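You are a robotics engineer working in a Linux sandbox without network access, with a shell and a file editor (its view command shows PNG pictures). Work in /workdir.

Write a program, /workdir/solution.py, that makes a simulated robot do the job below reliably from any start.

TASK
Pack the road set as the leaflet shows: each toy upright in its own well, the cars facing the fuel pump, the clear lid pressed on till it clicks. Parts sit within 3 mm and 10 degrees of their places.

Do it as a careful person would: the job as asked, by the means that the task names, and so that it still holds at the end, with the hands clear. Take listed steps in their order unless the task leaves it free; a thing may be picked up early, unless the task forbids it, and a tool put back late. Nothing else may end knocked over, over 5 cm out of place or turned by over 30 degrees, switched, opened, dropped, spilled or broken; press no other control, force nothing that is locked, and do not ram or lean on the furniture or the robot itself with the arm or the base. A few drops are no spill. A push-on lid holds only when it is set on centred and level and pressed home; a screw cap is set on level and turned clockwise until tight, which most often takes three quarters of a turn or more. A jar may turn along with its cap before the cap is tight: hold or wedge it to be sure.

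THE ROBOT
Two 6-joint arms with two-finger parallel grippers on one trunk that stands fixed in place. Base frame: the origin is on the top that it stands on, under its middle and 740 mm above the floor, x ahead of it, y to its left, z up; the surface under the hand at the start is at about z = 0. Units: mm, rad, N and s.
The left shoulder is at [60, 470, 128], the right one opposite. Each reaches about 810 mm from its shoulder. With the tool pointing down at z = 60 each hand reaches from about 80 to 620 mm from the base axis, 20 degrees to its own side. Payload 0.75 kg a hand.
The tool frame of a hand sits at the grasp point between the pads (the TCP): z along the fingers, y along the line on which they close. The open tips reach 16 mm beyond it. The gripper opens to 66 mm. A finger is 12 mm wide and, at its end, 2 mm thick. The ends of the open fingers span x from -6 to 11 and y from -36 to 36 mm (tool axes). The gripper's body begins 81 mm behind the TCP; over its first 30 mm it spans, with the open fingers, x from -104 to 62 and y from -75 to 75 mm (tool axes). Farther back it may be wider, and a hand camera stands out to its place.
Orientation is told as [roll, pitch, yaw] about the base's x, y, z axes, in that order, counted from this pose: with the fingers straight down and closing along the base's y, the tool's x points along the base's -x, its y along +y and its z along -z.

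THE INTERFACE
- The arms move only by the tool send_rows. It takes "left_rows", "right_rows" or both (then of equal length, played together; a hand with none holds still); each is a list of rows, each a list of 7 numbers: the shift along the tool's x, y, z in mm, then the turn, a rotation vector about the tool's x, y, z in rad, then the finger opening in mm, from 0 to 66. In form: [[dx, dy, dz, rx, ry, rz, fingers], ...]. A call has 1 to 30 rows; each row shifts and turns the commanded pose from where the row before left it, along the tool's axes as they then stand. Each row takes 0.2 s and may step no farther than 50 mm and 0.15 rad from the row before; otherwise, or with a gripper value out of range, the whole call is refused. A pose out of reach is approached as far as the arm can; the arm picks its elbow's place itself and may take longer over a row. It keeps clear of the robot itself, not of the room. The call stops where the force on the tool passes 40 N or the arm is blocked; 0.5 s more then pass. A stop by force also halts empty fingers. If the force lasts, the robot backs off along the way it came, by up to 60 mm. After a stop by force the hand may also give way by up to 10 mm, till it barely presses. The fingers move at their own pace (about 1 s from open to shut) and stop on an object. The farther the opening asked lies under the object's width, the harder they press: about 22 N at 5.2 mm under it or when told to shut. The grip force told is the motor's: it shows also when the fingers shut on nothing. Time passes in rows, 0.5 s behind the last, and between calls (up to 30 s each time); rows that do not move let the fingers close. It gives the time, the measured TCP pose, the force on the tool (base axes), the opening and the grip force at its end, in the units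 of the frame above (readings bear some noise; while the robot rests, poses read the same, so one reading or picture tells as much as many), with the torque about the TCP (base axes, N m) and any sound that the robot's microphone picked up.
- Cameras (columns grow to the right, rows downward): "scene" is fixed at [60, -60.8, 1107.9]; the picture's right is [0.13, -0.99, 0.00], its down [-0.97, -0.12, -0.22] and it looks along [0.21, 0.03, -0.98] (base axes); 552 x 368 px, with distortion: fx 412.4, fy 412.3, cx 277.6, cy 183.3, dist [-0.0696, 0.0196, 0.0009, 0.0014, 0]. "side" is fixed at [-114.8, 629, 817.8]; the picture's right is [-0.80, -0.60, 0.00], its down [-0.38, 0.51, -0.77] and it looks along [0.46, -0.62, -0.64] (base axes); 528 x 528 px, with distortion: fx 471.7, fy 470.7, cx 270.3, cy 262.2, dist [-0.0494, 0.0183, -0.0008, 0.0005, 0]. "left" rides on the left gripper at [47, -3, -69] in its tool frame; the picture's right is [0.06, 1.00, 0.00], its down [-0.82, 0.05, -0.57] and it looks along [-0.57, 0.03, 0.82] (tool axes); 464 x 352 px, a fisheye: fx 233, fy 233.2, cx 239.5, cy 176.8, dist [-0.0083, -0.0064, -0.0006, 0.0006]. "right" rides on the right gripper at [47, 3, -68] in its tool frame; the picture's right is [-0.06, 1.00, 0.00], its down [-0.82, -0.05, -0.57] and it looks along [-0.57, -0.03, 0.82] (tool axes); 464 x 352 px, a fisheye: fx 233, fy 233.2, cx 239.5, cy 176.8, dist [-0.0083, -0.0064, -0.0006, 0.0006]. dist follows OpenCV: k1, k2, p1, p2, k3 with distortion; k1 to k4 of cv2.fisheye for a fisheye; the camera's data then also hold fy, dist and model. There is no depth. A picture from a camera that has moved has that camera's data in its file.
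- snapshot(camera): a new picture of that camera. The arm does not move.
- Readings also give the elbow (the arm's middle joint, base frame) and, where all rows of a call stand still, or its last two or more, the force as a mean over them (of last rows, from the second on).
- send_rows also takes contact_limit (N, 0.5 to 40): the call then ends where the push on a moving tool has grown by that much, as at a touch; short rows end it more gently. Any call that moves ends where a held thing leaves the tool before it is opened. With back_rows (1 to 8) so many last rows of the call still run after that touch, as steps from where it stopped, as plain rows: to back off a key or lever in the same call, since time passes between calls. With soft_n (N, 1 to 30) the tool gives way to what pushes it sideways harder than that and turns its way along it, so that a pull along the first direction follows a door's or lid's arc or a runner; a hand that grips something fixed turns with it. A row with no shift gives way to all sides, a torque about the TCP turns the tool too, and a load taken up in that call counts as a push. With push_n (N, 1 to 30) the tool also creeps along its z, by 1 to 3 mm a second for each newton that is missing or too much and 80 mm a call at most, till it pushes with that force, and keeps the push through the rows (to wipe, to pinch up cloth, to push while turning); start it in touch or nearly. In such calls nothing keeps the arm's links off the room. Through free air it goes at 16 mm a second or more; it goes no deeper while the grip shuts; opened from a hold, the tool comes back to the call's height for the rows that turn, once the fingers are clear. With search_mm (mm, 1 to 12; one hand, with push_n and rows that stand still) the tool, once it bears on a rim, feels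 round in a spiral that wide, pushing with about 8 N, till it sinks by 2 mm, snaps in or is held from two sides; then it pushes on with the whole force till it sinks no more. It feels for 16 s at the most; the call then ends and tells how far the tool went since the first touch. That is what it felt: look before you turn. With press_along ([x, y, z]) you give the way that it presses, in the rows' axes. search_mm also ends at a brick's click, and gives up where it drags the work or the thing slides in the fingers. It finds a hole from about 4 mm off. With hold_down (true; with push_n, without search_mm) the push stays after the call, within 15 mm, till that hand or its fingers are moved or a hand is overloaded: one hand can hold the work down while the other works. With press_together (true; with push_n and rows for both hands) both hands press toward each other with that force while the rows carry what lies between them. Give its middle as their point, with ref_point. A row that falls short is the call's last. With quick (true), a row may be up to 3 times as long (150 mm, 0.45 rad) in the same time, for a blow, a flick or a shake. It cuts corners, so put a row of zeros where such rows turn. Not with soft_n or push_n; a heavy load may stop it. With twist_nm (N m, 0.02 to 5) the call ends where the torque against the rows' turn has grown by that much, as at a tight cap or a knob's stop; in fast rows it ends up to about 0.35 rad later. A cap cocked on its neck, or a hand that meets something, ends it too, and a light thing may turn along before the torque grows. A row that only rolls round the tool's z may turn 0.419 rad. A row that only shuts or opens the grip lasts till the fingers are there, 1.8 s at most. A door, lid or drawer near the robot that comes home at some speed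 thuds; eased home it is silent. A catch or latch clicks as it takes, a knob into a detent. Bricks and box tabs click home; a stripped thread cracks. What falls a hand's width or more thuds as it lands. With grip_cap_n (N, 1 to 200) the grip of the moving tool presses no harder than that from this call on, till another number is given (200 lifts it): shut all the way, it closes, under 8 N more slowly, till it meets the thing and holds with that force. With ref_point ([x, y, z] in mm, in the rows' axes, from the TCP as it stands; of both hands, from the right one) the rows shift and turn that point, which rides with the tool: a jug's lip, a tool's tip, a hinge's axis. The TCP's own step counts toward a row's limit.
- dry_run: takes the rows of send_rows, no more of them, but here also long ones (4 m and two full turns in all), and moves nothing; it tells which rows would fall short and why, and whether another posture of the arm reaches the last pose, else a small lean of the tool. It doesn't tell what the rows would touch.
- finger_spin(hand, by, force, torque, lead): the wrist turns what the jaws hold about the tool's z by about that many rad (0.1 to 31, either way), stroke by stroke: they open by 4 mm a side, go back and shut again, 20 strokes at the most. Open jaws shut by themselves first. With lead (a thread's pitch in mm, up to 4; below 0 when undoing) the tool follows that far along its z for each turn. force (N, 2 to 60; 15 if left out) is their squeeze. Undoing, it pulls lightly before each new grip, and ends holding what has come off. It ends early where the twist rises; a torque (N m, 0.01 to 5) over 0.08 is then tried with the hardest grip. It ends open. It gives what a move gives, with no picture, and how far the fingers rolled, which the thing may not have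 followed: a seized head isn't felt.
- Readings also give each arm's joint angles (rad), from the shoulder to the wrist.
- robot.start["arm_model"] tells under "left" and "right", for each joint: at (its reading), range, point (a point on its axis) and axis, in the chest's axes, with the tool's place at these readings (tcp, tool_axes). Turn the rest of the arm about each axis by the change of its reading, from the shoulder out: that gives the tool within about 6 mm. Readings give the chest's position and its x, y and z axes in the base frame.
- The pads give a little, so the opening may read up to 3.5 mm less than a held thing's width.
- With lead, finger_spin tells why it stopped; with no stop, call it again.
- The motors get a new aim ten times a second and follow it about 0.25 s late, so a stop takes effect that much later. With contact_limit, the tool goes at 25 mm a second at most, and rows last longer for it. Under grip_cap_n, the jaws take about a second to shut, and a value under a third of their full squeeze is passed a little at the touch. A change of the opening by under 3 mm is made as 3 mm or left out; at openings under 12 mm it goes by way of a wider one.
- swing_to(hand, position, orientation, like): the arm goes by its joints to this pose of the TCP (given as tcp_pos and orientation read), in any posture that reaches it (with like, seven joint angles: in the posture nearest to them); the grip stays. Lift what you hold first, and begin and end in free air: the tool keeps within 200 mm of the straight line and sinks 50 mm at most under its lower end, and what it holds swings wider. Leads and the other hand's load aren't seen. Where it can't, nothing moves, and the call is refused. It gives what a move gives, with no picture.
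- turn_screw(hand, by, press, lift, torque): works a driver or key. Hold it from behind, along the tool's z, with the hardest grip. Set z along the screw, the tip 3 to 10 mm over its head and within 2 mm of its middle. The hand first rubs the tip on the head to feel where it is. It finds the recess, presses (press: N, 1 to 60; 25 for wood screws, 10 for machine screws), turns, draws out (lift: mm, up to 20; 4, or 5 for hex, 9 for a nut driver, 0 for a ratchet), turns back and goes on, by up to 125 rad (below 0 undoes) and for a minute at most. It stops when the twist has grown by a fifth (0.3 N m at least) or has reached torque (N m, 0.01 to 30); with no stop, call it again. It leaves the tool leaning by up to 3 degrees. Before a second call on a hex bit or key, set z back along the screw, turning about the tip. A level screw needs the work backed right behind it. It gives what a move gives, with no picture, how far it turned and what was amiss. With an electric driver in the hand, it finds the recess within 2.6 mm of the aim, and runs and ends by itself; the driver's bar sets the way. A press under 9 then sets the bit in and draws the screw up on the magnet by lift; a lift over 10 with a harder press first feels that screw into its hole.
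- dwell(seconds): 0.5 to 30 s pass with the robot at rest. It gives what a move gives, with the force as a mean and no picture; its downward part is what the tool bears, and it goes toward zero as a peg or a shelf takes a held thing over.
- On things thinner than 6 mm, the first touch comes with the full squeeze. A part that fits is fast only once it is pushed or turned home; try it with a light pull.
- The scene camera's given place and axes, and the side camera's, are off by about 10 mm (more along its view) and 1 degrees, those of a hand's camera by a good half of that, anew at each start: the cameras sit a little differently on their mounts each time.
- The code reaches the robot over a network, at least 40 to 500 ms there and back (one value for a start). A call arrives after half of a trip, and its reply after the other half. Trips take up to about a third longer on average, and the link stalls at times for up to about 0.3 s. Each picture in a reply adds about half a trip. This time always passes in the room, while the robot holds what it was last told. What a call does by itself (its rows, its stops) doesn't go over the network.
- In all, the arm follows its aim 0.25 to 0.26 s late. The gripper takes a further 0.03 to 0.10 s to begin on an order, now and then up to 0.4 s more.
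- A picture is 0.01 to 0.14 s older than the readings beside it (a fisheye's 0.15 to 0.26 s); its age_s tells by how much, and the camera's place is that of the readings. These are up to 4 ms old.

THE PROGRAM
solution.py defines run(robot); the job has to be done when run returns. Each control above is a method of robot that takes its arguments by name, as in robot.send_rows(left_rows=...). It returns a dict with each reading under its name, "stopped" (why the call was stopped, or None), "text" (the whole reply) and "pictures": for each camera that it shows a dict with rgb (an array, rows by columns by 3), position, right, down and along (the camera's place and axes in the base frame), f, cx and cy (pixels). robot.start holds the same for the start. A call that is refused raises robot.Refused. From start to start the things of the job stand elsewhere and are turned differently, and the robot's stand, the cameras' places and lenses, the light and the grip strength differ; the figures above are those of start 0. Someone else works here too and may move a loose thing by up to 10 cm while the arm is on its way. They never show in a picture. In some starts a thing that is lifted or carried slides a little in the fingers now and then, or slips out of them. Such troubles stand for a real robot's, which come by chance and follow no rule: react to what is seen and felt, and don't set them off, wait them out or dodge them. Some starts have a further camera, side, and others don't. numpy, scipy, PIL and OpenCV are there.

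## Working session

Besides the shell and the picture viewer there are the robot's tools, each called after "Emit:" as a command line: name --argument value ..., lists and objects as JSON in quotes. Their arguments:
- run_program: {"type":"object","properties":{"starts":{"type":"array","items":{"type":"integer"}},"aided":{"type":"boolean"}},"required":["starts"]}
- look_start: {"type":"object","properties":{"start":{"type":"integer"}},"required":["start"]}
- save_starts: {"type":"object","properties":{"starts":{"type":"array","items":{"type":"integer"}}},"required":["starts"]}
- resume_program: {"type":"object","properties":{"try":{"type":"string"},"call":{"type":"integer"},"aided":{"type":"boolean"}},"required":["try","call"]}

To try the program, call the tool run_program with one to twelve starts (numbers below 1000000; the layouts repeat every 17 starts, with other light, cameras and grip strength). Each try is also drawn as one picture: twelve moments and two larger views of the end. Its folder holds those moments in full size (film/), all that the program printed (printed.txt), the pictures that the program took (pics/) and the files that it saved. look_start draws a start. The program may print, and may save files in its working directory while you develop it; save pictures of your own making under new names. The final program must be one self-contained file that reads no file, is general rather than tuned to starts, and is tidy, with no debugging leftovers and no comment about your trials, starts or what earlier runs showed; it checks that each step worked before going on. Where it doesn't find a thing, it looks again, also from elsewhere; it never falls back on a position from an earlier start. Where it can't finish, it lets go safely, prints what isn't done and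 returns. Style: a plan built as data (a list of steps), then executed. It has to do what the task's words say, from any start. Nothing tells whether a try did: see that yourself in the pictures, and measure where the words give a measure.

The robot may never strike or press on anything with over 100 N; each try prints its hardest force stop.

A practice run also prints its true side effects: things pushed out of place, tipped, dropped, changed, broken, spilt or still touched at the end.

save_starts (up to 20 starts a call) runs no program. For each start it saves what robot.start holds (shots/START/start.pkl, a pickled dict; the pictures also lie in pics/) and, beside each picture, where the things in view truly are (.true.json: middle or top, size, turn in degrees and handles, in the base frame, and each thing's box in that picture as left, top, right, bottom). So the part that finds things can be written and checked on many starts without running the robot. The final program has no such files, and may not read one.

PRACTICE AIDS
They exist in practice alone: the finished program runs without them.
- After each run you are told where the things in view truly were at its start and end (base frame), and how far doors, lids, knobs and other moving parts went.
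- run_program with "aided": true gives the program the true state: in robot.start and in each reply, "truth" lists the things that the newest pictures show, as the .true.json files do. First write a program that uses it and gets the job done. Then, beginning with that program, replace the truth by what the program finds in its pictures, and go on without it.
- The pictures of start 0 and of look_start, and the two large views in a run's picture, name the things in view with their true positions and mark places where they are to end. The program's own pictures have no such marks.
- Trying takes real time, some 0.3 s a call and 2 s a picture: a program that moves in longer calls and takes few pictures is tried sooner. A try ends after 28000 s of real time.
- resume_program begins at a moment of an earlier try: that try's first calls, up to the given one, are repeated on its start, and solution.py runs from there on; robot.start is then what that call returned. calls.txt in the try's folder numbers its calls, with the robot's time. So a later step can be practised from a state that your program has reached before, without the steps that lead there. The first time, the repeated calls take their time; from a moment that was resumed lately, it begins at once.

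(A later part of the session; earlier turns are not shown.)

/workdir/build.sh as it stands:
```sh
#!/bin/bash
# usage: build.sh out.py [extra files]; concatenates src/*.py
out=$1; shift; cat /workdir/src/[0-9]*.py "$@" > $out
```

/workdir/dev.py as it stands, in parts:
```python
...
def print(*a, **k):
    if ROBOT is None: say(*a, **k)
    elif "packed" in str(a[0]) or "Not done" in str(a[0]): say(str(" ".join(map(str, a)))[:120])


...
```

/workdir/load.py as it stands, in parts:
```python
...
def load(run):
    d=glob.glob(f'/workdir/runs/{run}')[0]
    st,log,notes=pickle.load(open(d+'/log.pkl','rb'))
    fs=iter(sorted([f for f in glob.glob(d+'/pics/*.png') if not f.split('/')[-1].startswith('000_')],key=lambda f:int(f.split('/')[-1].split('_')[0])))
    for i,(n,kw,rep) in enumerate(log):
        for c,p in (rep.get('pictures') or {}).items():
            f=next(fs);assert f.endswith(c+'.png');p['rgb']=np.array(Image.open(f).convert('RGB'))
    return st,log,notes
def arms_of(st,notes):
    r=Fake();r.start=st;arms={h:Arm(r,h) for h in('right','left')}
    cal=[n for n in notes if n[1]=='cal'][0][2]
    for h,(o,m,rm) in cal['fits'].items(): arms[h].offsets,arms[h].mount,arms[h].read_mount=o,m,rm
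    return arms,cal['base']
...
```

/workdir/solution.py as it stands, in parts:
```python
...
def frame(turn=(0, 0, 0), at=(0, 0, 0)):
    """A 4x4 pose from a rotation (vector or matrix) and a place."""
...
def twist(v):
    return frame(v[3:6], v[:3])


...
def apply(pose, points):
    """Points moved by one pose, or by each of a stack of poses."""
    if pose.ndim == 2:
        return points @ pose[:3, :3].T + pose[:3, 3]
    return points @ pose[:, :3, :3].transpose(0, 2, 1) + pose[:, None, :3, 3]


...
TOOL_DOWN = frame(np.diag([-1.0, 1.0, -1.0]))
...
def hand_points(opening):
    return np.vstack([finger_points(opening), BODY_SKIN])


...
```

Emit:
run_program --starts '[102,120,138,156,174,192,210,228,246,264,282,300]'

```text
start 102: the program ran to its end; ended at 904 s after 458 calls; force stops 0; side effects: none; picture: runs/019_start102/film.png
truly, at the start (base frame, mm): road set base middle [355.0, 66.0, 20.0], turned -91.0 degrees; traffic cone middle [481.0, -146.0, 31.0], turned -87.0 degrees; traffic cone middle [485.0, -233.0, 31.0], turned -176.0 degrees; traffic cone middle [423.0, -286.0, 31.0], turned 145.0 degrees; traffic cone middle [413.0, -354.0, 31.0], turned -153.0 degrees; stop sign middle [480.0, -76.0, 37.0], turned 21.0 degrees; arrow sign middle [393.0, -201.0, 37.0], turned 36.0 degrees; road barrier middle [299.0, -181.0, 28.0], turned 173.0 degrees; toy drum middle [373.0, -270.0, 28.0], turned -91.0 degrees; road barrier middle [349.0, -374.0, 28.0], turned 43.0 degrees; toy drum middle [490.0, -381.0, 28.0], turned 11.0 degrees; traffic light middle [357.0, -320.0, 39.0], turned 15.0 degrees; little red car middle [283.0, -271.0, 24.0], turned 142.0 degrees; little blue car middle [146.0, -253.0, 15.0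], turned -110.0 degrees; little green car middle [56.0, -103.0, 15.0], turned -176.0 degrees; fuel pump middle [97.0, 29.0, 28.0], turned -136.0 degrees
truly, at the end (base frame, mm): road set base middle [353.0, 64.0, 20.0], turned -91.0 degrees; traffic cone middle [407.0, -2.0, 35.0], turned -1.0 degrees; traffic cone middle [405.0, -47.0, 35.0], turned -91.0 degrees; traffic cone middle [409.0, 172.0, 35.0], turned -1.0 degrees; traffic cone middle [410.0, 130.0, 35.0], turned 179.0 degrees; stop sign middle [409.0, 85.0, 41.0], turned 89.0 degrees; arrow sign middle [406.0, 40.0, 41.0], turned -91.0 degrees; road barrier middle [355.0, 162.0, 32.0], turned -91.0 degrees; toy drum middle [355.0, 107.0, 32.0], turned -133.0 degrees; road barrier middle [352.0, -34.0, 32.0], turned 89.0 degrees; toy drum middle [353.0, 20.0, 32.0], turned 24.0 degrees; traffic light middle [353.0, 65.0, 43.0], turned -2.0 degrees; little red car middle [301.0, 164.0, 28.0], turned -91.0 degrees; little blue car middle [300.0, 92.0, 28.0], turned -91.0 degrees; little green car middle [298.0, 19.0, 28.0], turned -91.0 degrees; fuel pump middle [298.0, -45.0, 41.0], turned -91.0 degrees
The set is packed and the lid has clicked home.

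start 120: the program ran to its end; ended at 1139 s after 555 calls; force stops 0; side effects: none; picture: runs/019_start120/film.png
truly, at the start (base frame, mm): road set base middle [354.0, 20.0, 20.0], turned -90.0 degrees; traffic cone middle [496.0, -103.0, 31.0], turned -97.0 degrees; traffic cone middle [328.0, -360.0, 31.0], turned 1.0 degrees; traffic cone middle [466.0, -445.0, 27.0], turned -129.0 degrees; traffic cone middle [454.0, -384.0, 31.0], turned -75.0 degrees; stop sign middle [442.0, -164.0, 37.0], turned -63.0 degrees; arrow sign middle [423.0, -316.0, 37.0], turned 153.0 degrees; road barrier middle [339.0, -194.0, 28.0], turned 77.0 degrees; toy drum middle [300.0, -458.0, 13.0], turned -5.0 degrees; road barrier middle [304.0, -295.0, 28.0], turned -84.0 degrees; toy drum middle [395.0, -235.0, 28.0], turned -21.0 degrees; traffic light middle [357.0, -322.0, 39.0], turned 163.0 degrees; little red car middle [169.0, -335.0, 21.0], turned -61.0 degrees; little blue car middle [204.0, -89.0, 24.0], turned -22.0 degrees; little green car middle [186.0, -34.0, 24.0], turned -5.0 degrees; fuel pump middle [253.0, -331.0, 37.0], turned 168.0 degrees
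truly, at the end (base frame, mm): road set base middle [354.0, 13.0, 20.0], turned -89.0 degrees; traffic cone middle [409.0, -52.0, 35.0], turned -89.0 degrees; traffic cone middle [407.0, 80.0, 35.0], turned 1.0 degrees; traffic cone middle [408.0, 124.0, 35.0], turned 0.0 degrees; traffic cone middle [409.0, -97.0, 35.0], turned -1.0 degrees; stop sign middle [407.0, 35.0, 41.0], turned 91.0 degrees; arrow sign middle [408.0, -9.0, 41.0], turned -90.0 degrees; road barrier middle [354.0, 112.0, 32.0], turned -89.0 degrees; toy drum middle [355.0, -31.0, 32.0], turned 169.0 degrees; road barrier middle [354.0, -85.0, 32.0], turned -90.0 degrees; toy drum middle [353.0, 57.0, 32.0], turned 118.0 degrees; traffic light middle [353.0, 13.0, 43.0], turned 0.0 degrees; little red car middle [299.0, 111.0, 28.0], turned -89.0 degrees; little blue car middle [300.0, 39.0, 28.0], turned -89.0 degrees; little green car middle [301.0, -33.0, 28.0], turned -89.0 degrees; fuel pump middle [301.0, -97.0, 41.0], turned -90.0 degrees
pack toy 1 of the leaflet's step 3: the right arm was stopped: stopped in row 5 (right hand): the held thing left the tool; the commanded pose is now the measured one
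pack toy 1 of the leaflet's step 3: the fingers missed the barrier
pack toy 1 of the leaflet's step 5: the fingers missed the red car
The set is packed and the lid has clicked home.

start 138: the program ran to its end; ended at 845 s after 431 calls; force stops 0; side effects: none; picture: runs/019_start138/film.png
truly, at the start (base frame, mm): road set base middle [354.0, 20.0, 20.0], turned -90.0 degrees; traffic cone middle [485.0, 36.0, 31.0], turned -22.0 degrees; traffic cone middle [481.0, -321.0, 31.0], turned -172.0 degrees; traffic cone middle [377.0, -325.0, 31.0], turned 8.0 degrees; traffic cone middle [348.0, -428.0, 31.0], turned 79.0 degrees; stop sign middle [378.0, -200.0, 37.0], turned -120.0 degrees; arrow sign middle [490.0, -372.0, 37.0], turned -16.0 degrees; road barrier middle [484.0, -102.0, 28.0], turned -120.0 degrees; toy drum middle [493.0, -263.0, 28.0], turned -1.0 degrees; road barrier middle [350.0, -375.0, 28.0], turned -3.0 degrees; toy drum middle [425.0, -383.0, 28.0], turned 99.0 degrees; traffic light middle [343.0, -281.0, 39.0], turned -180.0 degrees; little red car middle [207.0, -332.0, 24.0], turned 4.0 degrees; little blue car middle [216.0, -96.0, 24.0], turned -170.0 degrees; little green car middle [110.0, 54.0, 15.0], turned 90.0 degrees; fuel pump middle [226.0, -222.0, 37.0], turned 87.0 degrees
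truly, at the end (base frame, mm): road set base middle [353.0, 19.0, 20.0], turned -90.0 degrees; traffic cone middle [408.0, 128.0, 35.0], turned 0.0 degrees; traffic cone middle [408.0, -91.0, 35.0], turned 0.0 degrees; traffic cone middle [407.0, -47.0, 35.0], turned 180.0 degrees; traffic cone middle [408.0, 85.0, 35.0], turned 90.0 degrees; stop sign middle [407.0, 40.0, 41.0], turned 90.0 degrees; arrow sign middle [408.0, -4.0, 41.0], turned 90.0 degrees; road barrier middle [353.0, 117.0, 32.0], turned -91.0 degrees; toy drum middle [353.0, -25.0, 32.0], turned -86.0 degrees; road barrier middle [354.0, -80.0, 32.0], turned 90.0 degrees; toy drum middle [353.0, 63.0, 32.0], turned 71.0 degrees; traffic light middle [353.0, 18.0, 43.0], turned -1.0 degrees; little red car middle [299.0, 116.0, 28.0], turned -90.0 degrees; little blue car middle [299.0, 45.0, 28.0], turned -90.0 degrees; little green car middle [300.0, -27.0, 28.0], turned -90.0 degrees; fuel pump middle [300.0, -91.0, 41.0], turned 90.0 degrees
The set is packed and the lid has clicked home.

start 156: the program ran to its end; ended at 1091 s after 482 calls; force stops 0; side effects: none; picture: runs/019_start156/film.png
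truly, at the start (base frame, mm): road set base middle [354.0, 20.0, 20.0], turned -90.0 degrees; traffic cone middle [473.0, -164.0, 31.0], turned -140.0 degrees; traffic cone middle [454.0, -248.0, 31.0], turned -93.0 degrees; traffic cone middle [420.0, -425.0, 31.0], turned 152.0 degrees; traffic cone middle [387.0, -358.0, 31.0], turned 16.0 degrees; stop sign middle [394.0, -166.0, 37.0], turned -57.0 degrees; arrow sign middle [413.0, -286.0, 37.0], turned -12.0 degrees; road barrier middle [459.0, -209.0, 28.0], turned -179.0 degrees; toy drum middle [532.0, -248.0, 13.0], turned -90.0 degrees; road barrier middle [304.0, -295.0, 28.0], turned -84.0 degrees; toy drum middle [494.0, -454.0, 13.0], turned 0.0 degrees; traffic light middle [496.0, -325.0, 39.0], turned 129.0 degrees; little red car middle [209.0, -113.0, 24.0], turned -37.0 degrees; little blue car middle [122.0, -44.0, 15.0], turned -154.0 degrees; little green car middle [205.0, -34.0, 24.0], turned 159.0 degrees; fuel pump middle [127.0, -186.0, 11.0], turned 13.0 degrees
truly, at the end (base frame, mm): road set base middle [353.0, 19.0, 20.0], turned -90.0 degrees; traffic cone middle [408.0, -90.0, 35.0], turned -90.0 degrees; traffic cone middle [407.0, -47.0, 35.0], turned -91.0 degrees; traffic cone middle [408.0, 130.0, 35.0], turned -89.0 degrees; traffic cone middle [408.0, 86.0, 35.0], turned 0.0 degrees; stop sign middle [408.0, 42.0, 41.0], turned -90.0 degrees; arrow sign middle [408.0, -3.0, 41.0], turned 89.0 degrees; road barrier middle [354.0, -78.0, 32.0], turned -90.0 degrees; toy drum middle [353.0, -25.0, 32.0], turned -79.0 degrees; road barrier middle [354.0, 118.0, 32.0], turned 90.0 degrees; toy drum middle [354.0, 64.0, 32.0], turned -123.0 degrees; traffic light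 middle [353.0, 20.0, 43.0], turned -90.0 degrees; little red car middle [299.0, 117.0, 28.0], turned -91.0 degrees; little blue car middle [300.0, 46.0, 28.0], turned -90.0 degrees; little green car middle [300.0, -27.0, 28.0], turned -89.0 degrees; fuel pump middle [298.0, -91.0, 41.0], turned 90.0 degrees
pack toy 1 of the leaflet's step 5: the left arm was stopped: stopped in row 6 (left hand): the held thing left the tool; the commanded pose is now the measured one
The set is packed and the lid has clicked home.

start 174: the program ran to its end; ended at 940 s after 464 calls; force stops 0; side effects: none; picture: runs/019_start174/film.png
truly, at the start (base frame, mm): road set base middle [354.0, 20.0, 20.0], turned -90.0 degrees; traffic cone middle [408.0, -190.0, 31.0], turned -7.0 degrees; traffic cone middle [406.0, -317.0, 31.0], turned -19.0 degrees; traffic cone middle [382.0, -378.0, 31.0], turned -112.0 degrees; traffic cone middle [466.0, -341.0, 31.0], turned 118.0 degrees; stop sign middle [487.0, 80.0, 37.0], turned 63.0 degrees; arrow sign middle [472.0, -265.0, 37.0], turned -178.0 degrees; road barrier middle [343.0, -209.0, 28.0], turned -78.0 degrees; toy drum middle [506.0, -466.0, 13.0], turned 12.0 degrees; road barrier middle [304.0, -295.0, 28.0], turned -84.0 degrees; toy drum middle [382.0, -269.0, 28.0], turned -58.0 degrees; traffic light middle [414.0, -424.0, 39.0], turned -122.0 degrees; little red car middle [97.0, -215.0, 15.0], turned -14.0 degrees; little blue car middle [191.0, -176.0, 24.0], turned 50.0 degrees; little green car middle [122.0, -19.0, 15.0], turned -97.0 degrees; fuel pump middle [217.0, -483.0, 11.0], turned -119.0 degrees
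truly, at the end (base frame, mm): road set base middle [353.0, 18.0, 20.0], turned -90.0 degrees; traffic cone middle [407.0, 129.0, 35.0], turned 90.0 degrees; traffic cone middle [407.0, 85.0, 35.0], turned 91.0 degrees; traffic cone middle [407.0, -48.0, 35.0], turned -179.0 degrees; traffic cone middle [408.0, -91.0, 35.0], turned -90.0 degrees; stop sign middle [407.0, 40.0, 41.0], turned 89.0 degrees; arrow sign middle [408.0, -4.0, 41.0], turned -90.0 degrees; road barrier middle [354.0, -79.0, 32.0], turned -90.0 degrees; toy drum middle [352.0, -25.0, 32.0], turned 159.0 degrees; road barrier middle [353.0, 117.0, 32.0], turned 90.0 degrees; toy drum middle [353.0, 63.0, 32.0], turned -101.0 degrees; traffic light middle [354.0, 19.0, 43.0], turned -180.0 degrees; little red car middle [299.0, 117.0, 28.0], turned -90.0 degrees; little blue car middle [299.0, 45.0, 28.0], turned -90.0 degrees; little green car middle [299.0, -28.0, 28.0], turned -90.0 degrees; fuel pump middle [299.0, -92.0, 41.0], turned -90.0 degrees
pack toy 2 of the leaflet's step 3: the traffic light does not sit in its well
The set is packed and the lid has clicked home.

start 192: the program ran to its end; ended at 968 s after 450 calls; force stops 0; side effects: none; picture: runs/019_start192/film.png
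truly, at the start (base frame, mm): road set base middle [354.0, 20.0, 20.0], turned -90.0 degrees; traffic cone middle [486.0, -67.0, 31.0], turned 19.0 degrees; traffic cone middle [454.0, -248.0, 31.0], turned -93.0 degrees; traffic cone middle [454.0, -316.0, 31.0], turned -84.0 degrees; traffic cone middle [467.0, -422.0, 31.0], turned 69.0 degrees; stop sign middle [347.0, -159.0, 37.0], turned 43.0 degrees; arrow sign middle [359.0, -347.0, 37.0], turned -81.0 degrees; road barrier middle [482.0, 25.0, 28.0], turned -91.0 degrees; toy drum middle [379.0, -294.0, 28.0], turned -118.0 degrees; road barrier middle [462.0, -364.0, 28.0], turned 173.0 degrees; toy drum middle [390.0, -414.0, 28.0], turned 48.0 degrees; traffic light middle [335.0, -391.0, 39.0], turned 128.0 degrees; little red car middle [106.0, -215.0, 15.0], turned 90.0 degrees; little blue car middle [189.0, -422.0, 24.0], turned -122.0 degrees; little green car middle [91.0, 62.0, 15.0], turned 129.0 degrees; fuel pump middle [185.0, -270.0, 37.0], turned -32.0 degrees
truly, at the end (base frame, mm): road set base middle [354.0, 20.0, 20.0], turned -90.0 degrees; traffic cone middle [409.0, 130.0, 35.0], turned 90.0 degrees; traffic cone middle [408.0, -46.0, 35.0], turned -89.0 degrees; traffic cone middle [408.0, -90.0, 35.0], turned 88.0 degrees; traffic cone middle [407.0, 86.0, 35.0], turned 90.0 degrees; stop sign middle [408.0, 41.0, 41.0], turned -91.0 degrees; arrow sign middle [408.0, -3.0, 41.0], turned 90.0 degrees; road barrier middle [355.0, 119.0, 32.0], turned -90.0 degrees; toy drum middle [354.0, -25.0, 32.0], turned -70.0 degrees; road barrier middle [353.0, -79.0, 32.0], turned 90.0 degrees; toy drum middle [355.0, 64.0, 32.0], turned -117.0 degrees; traffic light middle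 [354.0, 19.0, 43.0], turned 0.0 degrees; little red car middle [300.0, 118.0, 28.0], turned -90.0 degrees; little blue car middle [300.0, 46.0, 28.0], turned -90.0 degrees; little green car middle [299.0, -26.0, 28.0], turned -90.0 degrees; fuel pump middle [299.0, -91.0, 41.0], turned -90.0 degrees
The set is packed and the lid has clicked home.

start 210: the program ran to its end; ended at 859 s after 464 calls; force stops 0; side effects: none; picture: runs/019_start210/film.png
truly, at the start (base frame, mm): road set base middle [354.0, 20.0, 20.0], turned -90.0 degrees; traffic cone middle [476.0, -26.0, 31.0], turned -112.0 degrees; traffic cone middle [513.0, -422.0, 22.0], turned 90.0 degrees; traffic cone middle [441.0, -469.0, 9.0], turned -159.0 degrees; traffic cone middle [479.0, -350.0, 31.0], turned 11.0 degrees; stop sign middle [441.0, -216.0, 37.0], turned 31.0 degrees; arrow sign middle [379.0, -248.0, 37.0], turned -81.0 degrees; road barrier middle [341.0, -184.0, 28.0], turned -172.0 degrees; toy drum middle [359.0, -346.0, 28.0], turned 120.0 degrees; road barrier middle [304.0, -329.0, 28.0], turned 108.0 degrees; toy drum middle [302.0, -259.0, 28.0], turned -154.0 degrees; traffic light middle [329.0, -410.0, 39.0], turned -113.0 degrees; little red car middle [88.0, -302.0, 15.0], turned -96.0 degrees; little blue car middle [178.0, -303.0, 24.0], turned 146.0 degrees; little green car middle [188.0, -162.0, 24.0], turned 66.0 degrees; fuel pump middle [93.0, -227.0, 28.0], turned 27.0 degrees
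truly, at the end (base frame, mm): road set base middle [353.0, 19.0, 20.0], turned -90.0 degrees; traffic cone middle [407.0, 129.0, 35.0], turned -89.0 degrees; traffic cone middle [408.0, 86.0, 35.0], turned 90.0 degrees; traffic cone middle [407.0, -90.0, 35.0], turned -90.0 degrees; traffic cone middle [407.0, -47.0, 35.0], turned 90.0 degrees; stop sign middle [408.0, 40.0, 41.0], turned 89.0 degrees; arrow sign middle [407.0, -4.0, 41.0], turned 89.0 degrees; road barrier middle [353.0, -79.0, 32.0], turned -91.0 degrees; toy drum middle [354.0, -26.0, 32.0], turned -172.0 degrees; road barrier middle [353.0, 117.0, 32.0], turned -90.0 degrees; toy drum middle [354.0, 64.0, 32.0], turned 138.0 degrees; traffic light middle [353.0, 19.0, 43.0], turned 179.0 degrees; little red car middle [299.0, 118.0, 28.0], turned -90.0 degrees; little blue car middle [300.0, 46.0, 28.0], turned -90.0 degrees; little green car middle [299.0, -26.0, 28.0], turned -90.0 degrees; fuel pump middle [299.0, -90.0, 41.0], turned 89.0 degrees
The set is packed and the lid has clicked home.

start 228: the program ran to its end; ended at 876 s after 470 calls; force stops 0; side effects: none; picture: runs/019_start228/film.png
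truly, at the start (base frame, mm): road set base middle [354.0, 20.0, 20.0], turned -90.0 degrees; traffic cone middle [478.0, -119.0, 31.0], turned -157.0 degrees; traffic cone middle [430.0, -273.0, 31.0], turned 107.0 degrees; traffic cone middle [366.0, -418.0, 31.0], turned -126.0 degrees; traffic cone middle [465.0, -474.0, 9.0], turned 14.0 degrees; stop sign middle [429.0, -182.0, 37.0], turned -131.0 degrees; arrow sign middle [497.0, -299.0, 37.0], turned 80.0 degrees; road barrier middle [318.0, -160.0, 28.0], turned -147.0 degrees; toy drum middle [328.0, -247.0, 28.0], turned 16.0 degrees; road barrier middle [318.0, -340.0, 28.0], turned -73.0 degrees; toy drum middle [421.0, -367.0, 28.0], turned 7.0 degrees; traffic light middle [497.0, -395.0, 39.0], turned -79.0 degrees; little red car middle [223.0, -356.0, 24.0], turned -3.0 degrees; little blue car middle [246.0, -229.0, 24.0], turned -141.0 degrees; little green car middle [219.0, 161.0, 24.0], turned 128.0 degrees; fuel pump middle [88.0, -212.0, 28.0], turned -136.0 degrees
truly, at the end (base frame, mm): road set base middle [354.0, 20.0, 20.0], turned -90.0 degrees; traffic cone middle [408.0, 131.0, 35.0], turned -89.0 degrees; traffic cone middle [409.0, 87.0, 35.0], turned -90.0 degrees; traffic cone middle [408.0, -45.0, 35.0], turned 90.0 degrees; traffic cone middle [408.0, -90.0, 35.0], turned 0.0 degrees; stop sign middle [409.0, 42.0, 41.0], turned -91.0 degrees; arrow sign middle [408.0, -1.0, 41.0], turned 89.0 degrees; road barrier middle [354.0, -78.0, 32.0], turned -90.0 degrees; toy drum middle [354.0, 65.0, 32.0], turned -54.0 degrees; road barrier middle [355.0, 119.0, 32.0], turned 90.0 degrees; toy drum middle [353.0, -23.0, 32.0], turned 29.0 degrees; traffic light middle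 [355.0, 21.0, 43.0], turned -90.0 degrees; little red car middle [299.0, 118.0, 28.0], turned -90.0 degrees; little blue car middle [300.0, 47.0, 28.0], turned -90.0 degrees; little green car middle [299.0, -26.0, 28.0], turned -90.0 degrees; fuel pump middle [300.0, -90.0, 41.0], turned -90.0 degrees
pack toy 2 of the leaflet's step 3: the right arm was stopped: stopped in row 3 (right hand): the held thing left the tool; the commanded pose is now the measured one
The set is packed and the lid has clicked home.

start 246: the program ran to its end; ended at 992 s after 534 calls; force stops 0; side effects: none; picture: runs/019_start246/film.png
truly, at the start (base frame, mm): road set base middle [406.0, 43.0, 20.0], turned 92.0 degrees; traffic cone middle [497.0, -217.0, 31.0], turned -22.0 degrees; traffic cone middle [454.0, -248.0, 31.0], turned -93.0 degrees; traffic cone middle [429.0, -316.0, 31.0], turned -55.0 degrees; traffic cone middle [474.0, -399.0, 31.0], turned 61.0 degrees; stop sign middle [480.0, -143.0, 37.0], turned -50.0 degrees; arrow sign middle [430.0, -364.0, 37.0], turned -5.0 degrees; road barrier middle [321.0, -149.0, 28.0], turned -50.0 degrees; toy drum middle [335.0, -298.0, 28.0], turned 125.0 degrees; road barrier middle [341.0, -358.0, 28.0], turned 90.0 degrees; toy drum middle [371.0, -428.0, 28.0], turned -167.0 degrees; traffic light middle [298.0, -406.0, 39.0], turned -165.0 degrees; little red car middle [219.0, -331.0, 24.0], turned 79.0 degrees; little blue car middle [144.0, 71.0, 15.0], turned 40.0 degrees; little green car middle [143.0, -161.0, 13.0], turned 97.0 degrees; fuel pump middle [123.0, -317.0, 28.0], turned -22.0 degrees
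truly, at the end (base frame, mm): road set base middle [406.0, 42.0, 20.0], turned 92.0 degrees; traffic cone middle [357.0, -70.0, 35.0], turned 2.0 degrees; traffic cone middle [347.0, 150.0, 35.0], turned 3.0 degrees; traffic cone middle [354.0, -26.0, 35.0], turned -178.0 degrees; traffic cone middle [349.0, 107.0, 35.0], turned -178.0 degrees; stop sign middle [352.0, 17.0, 41.0], turned 92.0 degrees; arrow sign middle [351.0, 62.0, 41.0], turned 92.0 degrees; road barrier middle [401.0, 141.0, 32.0], turned 92.0 degrees; toy drum middle [407.0, -2.0, 32.0], turned -93.0 degrees; road barrier middle [410.0, -55.0, 32.0], turned -88.0 degrees; toy drum middle [403.0, 85.0, 32.0], turned 11.0 degrees; traffic light middle [406.0, 43.0, 43.0], turned 2.0 degrees; little red car middle [464.0, -52.0, 28.0], turned 92.0 degrees; little blue car middle [461.0, 18.0, 28.0], turned 93.0 degrees; little green car middle [458.0, 91.0, 28.0], turned 92.0 degrees; fuel pump middle [454.0, 154.0, 41.0], turned -88.0 degrees
pack toy 2 of the leaflet's step 4: the right arm was stopped: stopped in row 6 (right hand): the held thing left the tool; the commanded pose is now the measured one
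pack toy 4 of the leaflet's step 5: the right arm was stopped: stopped in row 6 (right hand): the held thing left the tool; the commanded pose is now the measured one
The set is packed and the lid has clicked home.

start 264: the program ran to its end; ended at 1108 s after 566 calls; force stops 0; side effects: none; picture: runs/019_start264/film.png
truly, at the start (base frame, mm): road set base middle [354.0, -30.0, 20.0], turned -90.0 degrees; traffic cone middle [494.0, -192.0, 31.0], turned 20.0 degrees; traffic cone middle [476.0, -349.0, 31.0], turned 126.0 degrees; traffic cone middle [425.0, -366.0, 31.0], turned 165.0 degrees; traffic cone middle [458.0, -475.0, 31.0], turned -47.0 degrees; stop sign middle [494.0, -143.0, 37.0], turned -1.0 degrees; arrow sign middle [328.0, -288.0, 37.0], turned -70.0 degrees; road barrier middle [395.0, -232.0, 28.0], turned -11.0 degrees; toy drum middle [384.0, -303.0, 28.0], turned 136.0 degrees; road barrier middle [310.0, -387.0, 28.0], turned 93.0 degrees; toy drum middle [393.0, -478.0, 28.0], turned -144.0 degrees; traffic light middle [342.0, -441.0, 39.0], turned 161.0 degrees; little red car middle [184.0, -115.0, 24.0], turned 159.0 degrees; little blue car middle [113.0, -20.0, 15.0], turned 126.0 degrees; little green car middle [144.0, -220.0, 13.0], turned -104.0 degrees; fuel pump middle [237.0, -386.0, 37.0], turned 89.0 degrees
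truly, at the end (base frame, mm): road set base middle [354.0, -30.0, 20.0], turned -90.0 degrees; traffic cone middle [408.0, -141.0, 35.0], turned 180.0 degrees; traffic cone middle [407.0, 80.0, 35.0], turned -90.0 degrees; traffic cone middle [408.0, 36.0, 35.0], turned -89.0 degrees; traffic cone middle [408.0, -96.0, 35.0], turned -178.0 degrees; stop sign middle [407.0, -9.0, 41.0], turned 90.0 degrees; arrow sign middle [407.0, -52.0, 41.0], turned 90.0 degrees; road barrier middle [353.0, -129.0, 32.0], turned 90.0 degrees; toy drum middle [353.0, 13.0, 32.0], turned 46.0 degrees; road barrier middle [354.0, 68.0, 32.0], turned -90.0 degrees; toy drum middle [353.0, -75.0, 32.0], turned -40.0 degrees; traffic light middle [354.0, -29.0, 43.0], turned 0.0 degrees; little red car middle [299.0, 67.0, 28.0], turned -90.0 degrees; little blue car middle [299.0, -5.0, 28.0], turned -90.0 degrees; little green car middle [299.0, -77.0, 28.0], turned -90.0 degrees; fuel pump middle [300.0, -141.0, 41.0], turned 90.0 degrees
survey the table: the mat, the leaflet or the plant does not show
survey the table: the mat, the leaflet or the plant does not show
pack toy 2 of the leaflet's step 2: the right arm was stopped: stopped in row 3 (right hand): the held thing left the tool; the commanded pose is now the measured one
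The set is packed and the lid has clicked home.

start 282: the program ran to its end; ended at 901 s after 450 calls; force stops 0; side effects: none; picture: runs/019_start282/film.png
truly, at the start (base frame, mm): road set base middle [385.0, 29.0, 20.0], turned -103.0 degrees; traffic cone middle [353.0, -176.0, 31.0], turned 113.0 degrees; traffic cone middle [497.0, -408.0, 31.0], turned 2.0 degrees; traffic cone middle [478.0, -313.0, 31.0], turned -124.0 degrees; traffic cone middle [430.0, -329.0, 31.0], turned -32.0 degrees; stop sign middle [396.0, -204.0, 37.0], turned 0.0 degrees; arrow sign middle [305.0, -320.0, 37.0], turned -158.0 degrees; road barrier middle [304.0, -200.0, 28.0], turned -96.0 degrees; toy drum middle [398.0, -468.0, 13.0], turned -4.0 degrees; road barrier middle [424.0, -259.0, 28.0], turned -114.0 degrees; toy drum middle [344.0, -389.0, 28.0], turned -164.0 degrees; traffic light middle [470.0, -256.0, 39.0], turned 45.0 degrees; little red car middle [209.0, -95.0, 24.0], turned -148.0 degrees; little blue car middle [197.0, 115.0, 24.0], turned 61.0 degrees; little green car middle [81.0, -138.0, 15.0], turned -1.0 degrees; fuel pump middle [269.0, -403.0, 37.0], turned -99.0 degrees
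truly, at the end (base frame, mm): road set base middle [384.0, 28.0, 20.0], turned -104.0 degrees; traffic cone middle [462.0, 123.0, 35.0], turned 167.0 degrees; traffic cone middle [453.0, 80.0, 35.0], turned -14.0 degrees; traffic cone middle [411.0, -91.0, 35.0], turned 77.0 degrees; traffic cone middle [422.0, -48.0, 35.0], turned -14.0 degrees; stop sign middle [441.0, 36.0, 41.0], turned 76.0 degrees; arrow sign middle [432.0, -6.0, 41.0], turned -104.0 degrees; road barrier middle [407.0, 123.0, 32.0], turned -104.0 degrees; toy drum middle [374.0, -14.0, 32.0], turned -115.0 degrees; road barrier middle [362.0, -67.0, 32.0], turned -103.0 degrees; toy drum middle [395.0, 70.0, 32.0], turned 177.0 degrees; traffic light middle [385.0, 29.0, 43.0], turned 167.0 degrees; little red car middle [355.0, 135.0, 28.0], turned -104.0 degrees; little blue car middle [338.0, 66.0, 28.0], turned -103.0 degrees; little green car middle [320.0, -5.0, 28.0], turned -103.0 degrees; fuel pump middle [307.0, -66.0, 41.0], turned -104.0 degrees
pack toy 2 of the leaflet's step 5: the left arm was stopped: stopped in row 6 (left hand): the held thing left the tool; the commanded pose is now the measured one
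The set is packed and the lid has clicked home.

start 300: the program ran to its end; ended at 951 s after 460 calls; force stops 0; side effects: none; picture: runs/019_start300/film.png
truly, at the start (base frame, mm): road set base middle [354.0, 20.0, 20.0], turned -90.0 degrees; traffic cone middle [489.0, -148.0, 31.0], turned -118.0 degrees; traffic cone middle [445.0, -390.0, 31.0], turned -86.0 degrees; traffic cone middle [436.0, -272.0, 31.0], turned 83.0 degrees; traffic cone middle [428.0, -474.0, 9.0], turned 0.0 degrees; stop sign middle [400.0, -185.0, 37.0], turned 158.0 degrees; arrow sign middle [357.0, -335.0, 37.0], turned 175.0 degrees; road barrier middle [312.0, -174.0, 28.0], turned 54.0 degrees; toy drum middle [376.0, -425.0, 28.0], turned 89.0 degrees; road barrier middle [313.0, -279.0, 28.0], turned 40.0 degrees; toy drum middle [296.0, -344.0, 28.0], turned -125.0 degrees; traffic light middle [429.0, -347.0, 39.0], turned 138.0 degrees; little red car middle [186.0, -367.0, 24.0], turned 17.0 degrees; little blue car middle [268.0, -412.0, 24.0], turned 102.0 degrees; little green car middle [218.0, -19.0, 24.0], turned -31.0 degrees; fuel pump middle [27.0, -119.0, 28.0], turned -138.0 degrees
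truly, at the end (base frame, mm): road set base middle [354.0, 19.0, 20.0], turned -90.0 degrees; traffic cone middle [408.0, -47.0, 35.0], turned 1.0 degrees; traffic cone middle [408.0, 86.0, 35.0], turned -90.0 degrees; traffic cone middle [407.0, 129.0, 35.0], turned -180.0 degrees; traffic cone middle [408.0, -91.0, 35.0], turned -90.0 degrees; stop sign middle [407.0, 41.0, 41.0], turned -90.0 degrees; arrow sign middle [407.0, -4.0, 41.0], turned 90.0 degrees; road barrier middle [354.0, -80.0, 32.0], turned 90.0 degrees; toy drum middle [354.0, 64.0, 32.0], turned 72.0 degrees; road barrier middle [353.0, 116.0, 32.0], turned -91.0 degrees; toy drum middle [353.0, -25.0, 32.0], turned 126.0 degrees; traffic light middle [353.0, 19.0, 43.0], turned 90.0 degrees; little red car middle [299.0, 118.0, 28.0], turned -90.0 degrees; little blue car middle [299.0, 44.0, 28.0], turned -90.0 degrees; little green car middle [300.0, -27.0, 28.0], turned -90.0 degrees; fuel pump middle [300.0, -92.0, 41.0], turned 90.0 degrees
The set is packed and the lid has clicked home.
```

View /workdir/runs/019_start120/film.png

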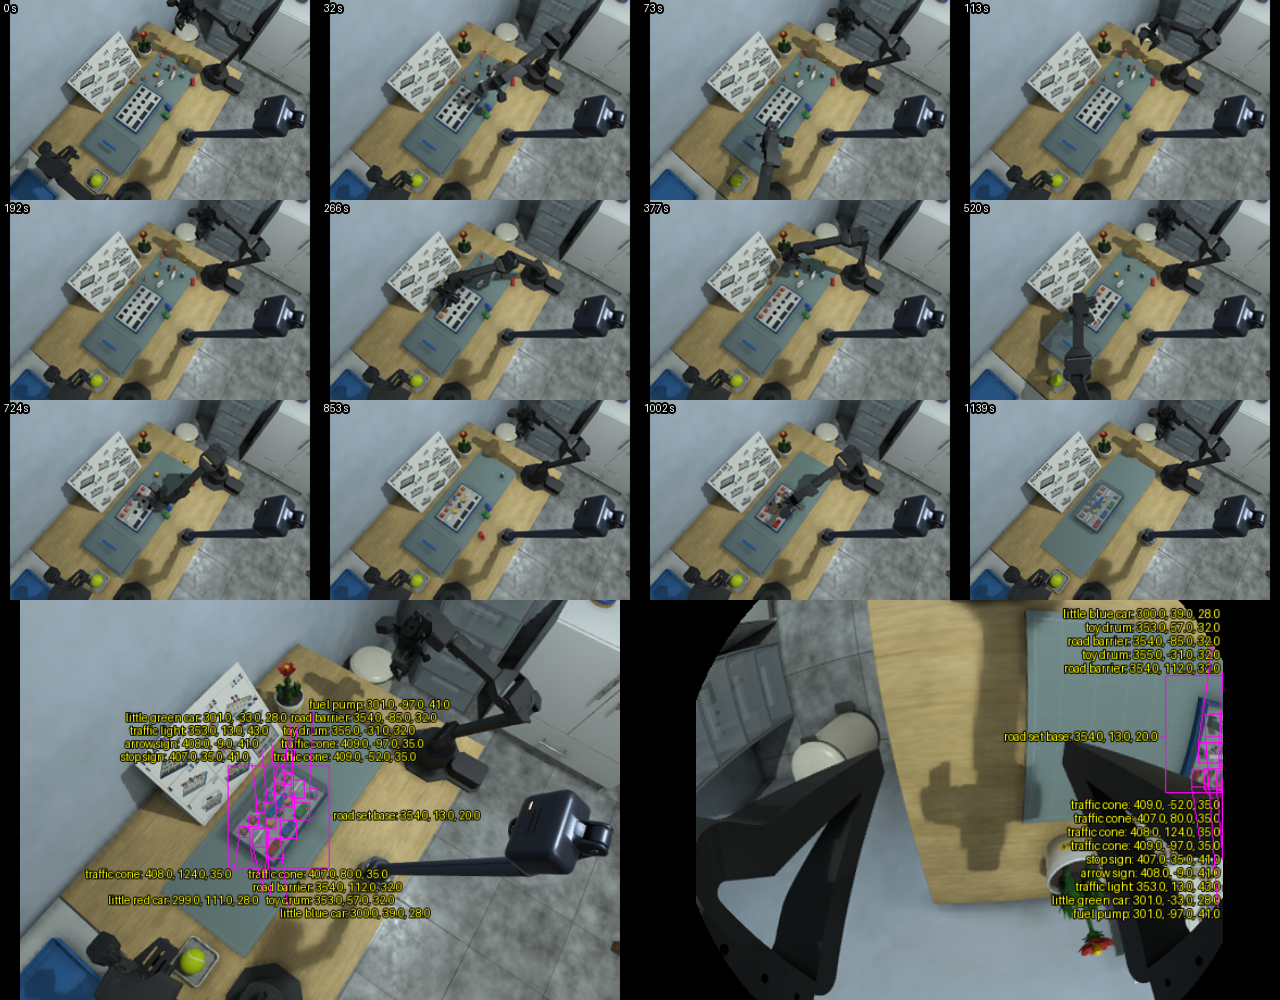

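```bash
cd /workdir; ls runs/019_start120 runs/019_start120/film; tail -5 runs/019_start120/calls.txt | cut -c1-300
```

```text
runs/019_start120:
calls.txt
film
film.png
pics
printed.txt
solution.py

runs/019_start120/film:
00_0s.png
01_32s.png
02_73s.png
03_113s.png
04_192s.png
05_266s.png
06_377s.png
07_520s.png
08_724s.png
09_853s.png
10_1002s.png
11_1139s.png
551 1129.7 s swing_to
552 1131.1 s send_rows
553 1133.2 s send_rows
554 1138.3 s send_rows
555 1139.2 s swing_to
```

```bash
cd /workdir && python - <<'E'
import cv2,glob,numpy as np
ims=[]
for d in sorted(glob.glob('runs/019_*')):
    f=sorted(glob.glob(d+'/pics/*scene.png'))
    f=[x for x in f if not x.split('/')[-1].startswith('000')][0]
    im=cv2.resize(cv2.imread(f),(500,333));cv2.putText(im,d[9:],(4,16),0,0.6,(0,0,255),2);ims.append(im)
cv2.imwrite('v/h.png',np.vstack([np.hstack(ims[i:i+3]) for i in range(0,12,3)]))
E
```

```text
(no output)
```

View /workdir/v/h.png

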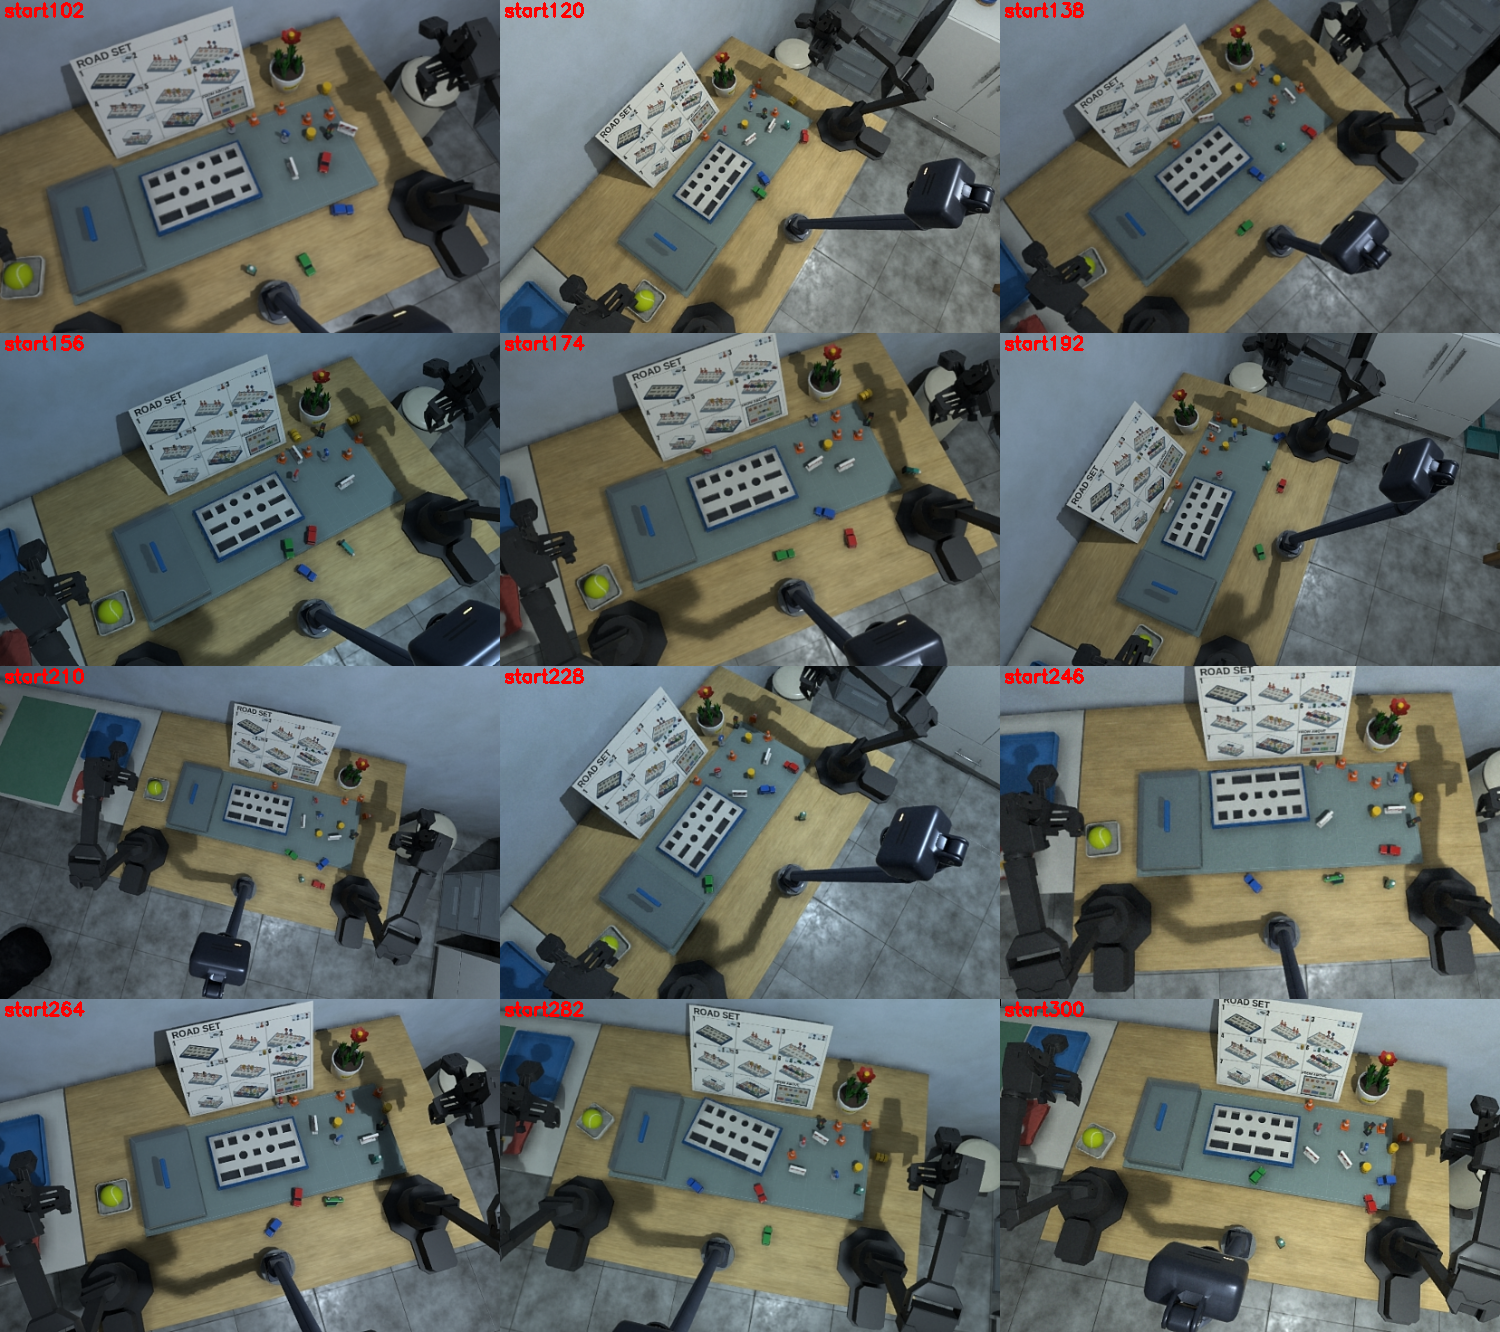

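```bash
cd /workdir && export OMP_NUM_THREADS=1; cat > ball.py <<'E'
from load import *
import sys
for run in sorted(glob.glob('runs/'+sys.argv[1])):
    st,log,notes=pickle.load(open(run+'/log.pkl','rb'));arms,_=arms_of(st,notes);a=arms['left']
    mat=[n for n in notes if n[1]=='survey'][0][2]['world']['mat'];low=(999,)
    def pose(rep): return frame(Rotation.from_euler('xyz',rep['left_orientation']).as_matrix(),rep['left_tcp_pos'])@TOOL_DOWN
    last=st
    for i,(n,kw,rep) in enumerate(log):
        if n=='send_rows' and 'left_rows' in kw:
            p=pose(last)
            for row in kw['left_rows']:
                p=p@twist(np.array(row[:6]));P=apply(p,hand_points(66));m=(P[:,1]>mat[1,3]+425)&(P[:,0]<400)
                if m.any(): low=min(low,(round(P[m,2].min()),i))
        if 'left_tcp_pos' in rep: last=rep
    print(run,low,end='; ')
E
python ball.py '01[458]*'; ./build.sh solution.py dev.py
```

```text
runs/014_start1 (213, 21); runs/014_start12 (159, 412); runs/014_start3 (209, 65); runs/014_start8 (214, 21); runs/015_start10 (190, 81); runs/015_start11 (169, 562); runs/015_start13 (231, 21); runs/015_start14 (170, 346); runs/015_start15 (187, 363); runs/015_start16 (208, 81); runs/015_start4 (219, 21); runs/015_start6 (183, 396); runs/015_start7 (204, 3); runs/015_start9 (174, 372); runs/018_start1 (170, 661); runs/018_start10 (171, 708); runs/018_start12 (162, 724); runs/018_start13 (221, 217); runs/018_start14 (172, 676); runs/018_start15 (185, 701); runs/018_start3 (160, 873); runs/018_start5 (172, 617); runs/018_start8 (179, 969); runs/018_start9 (175, 660); 
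```

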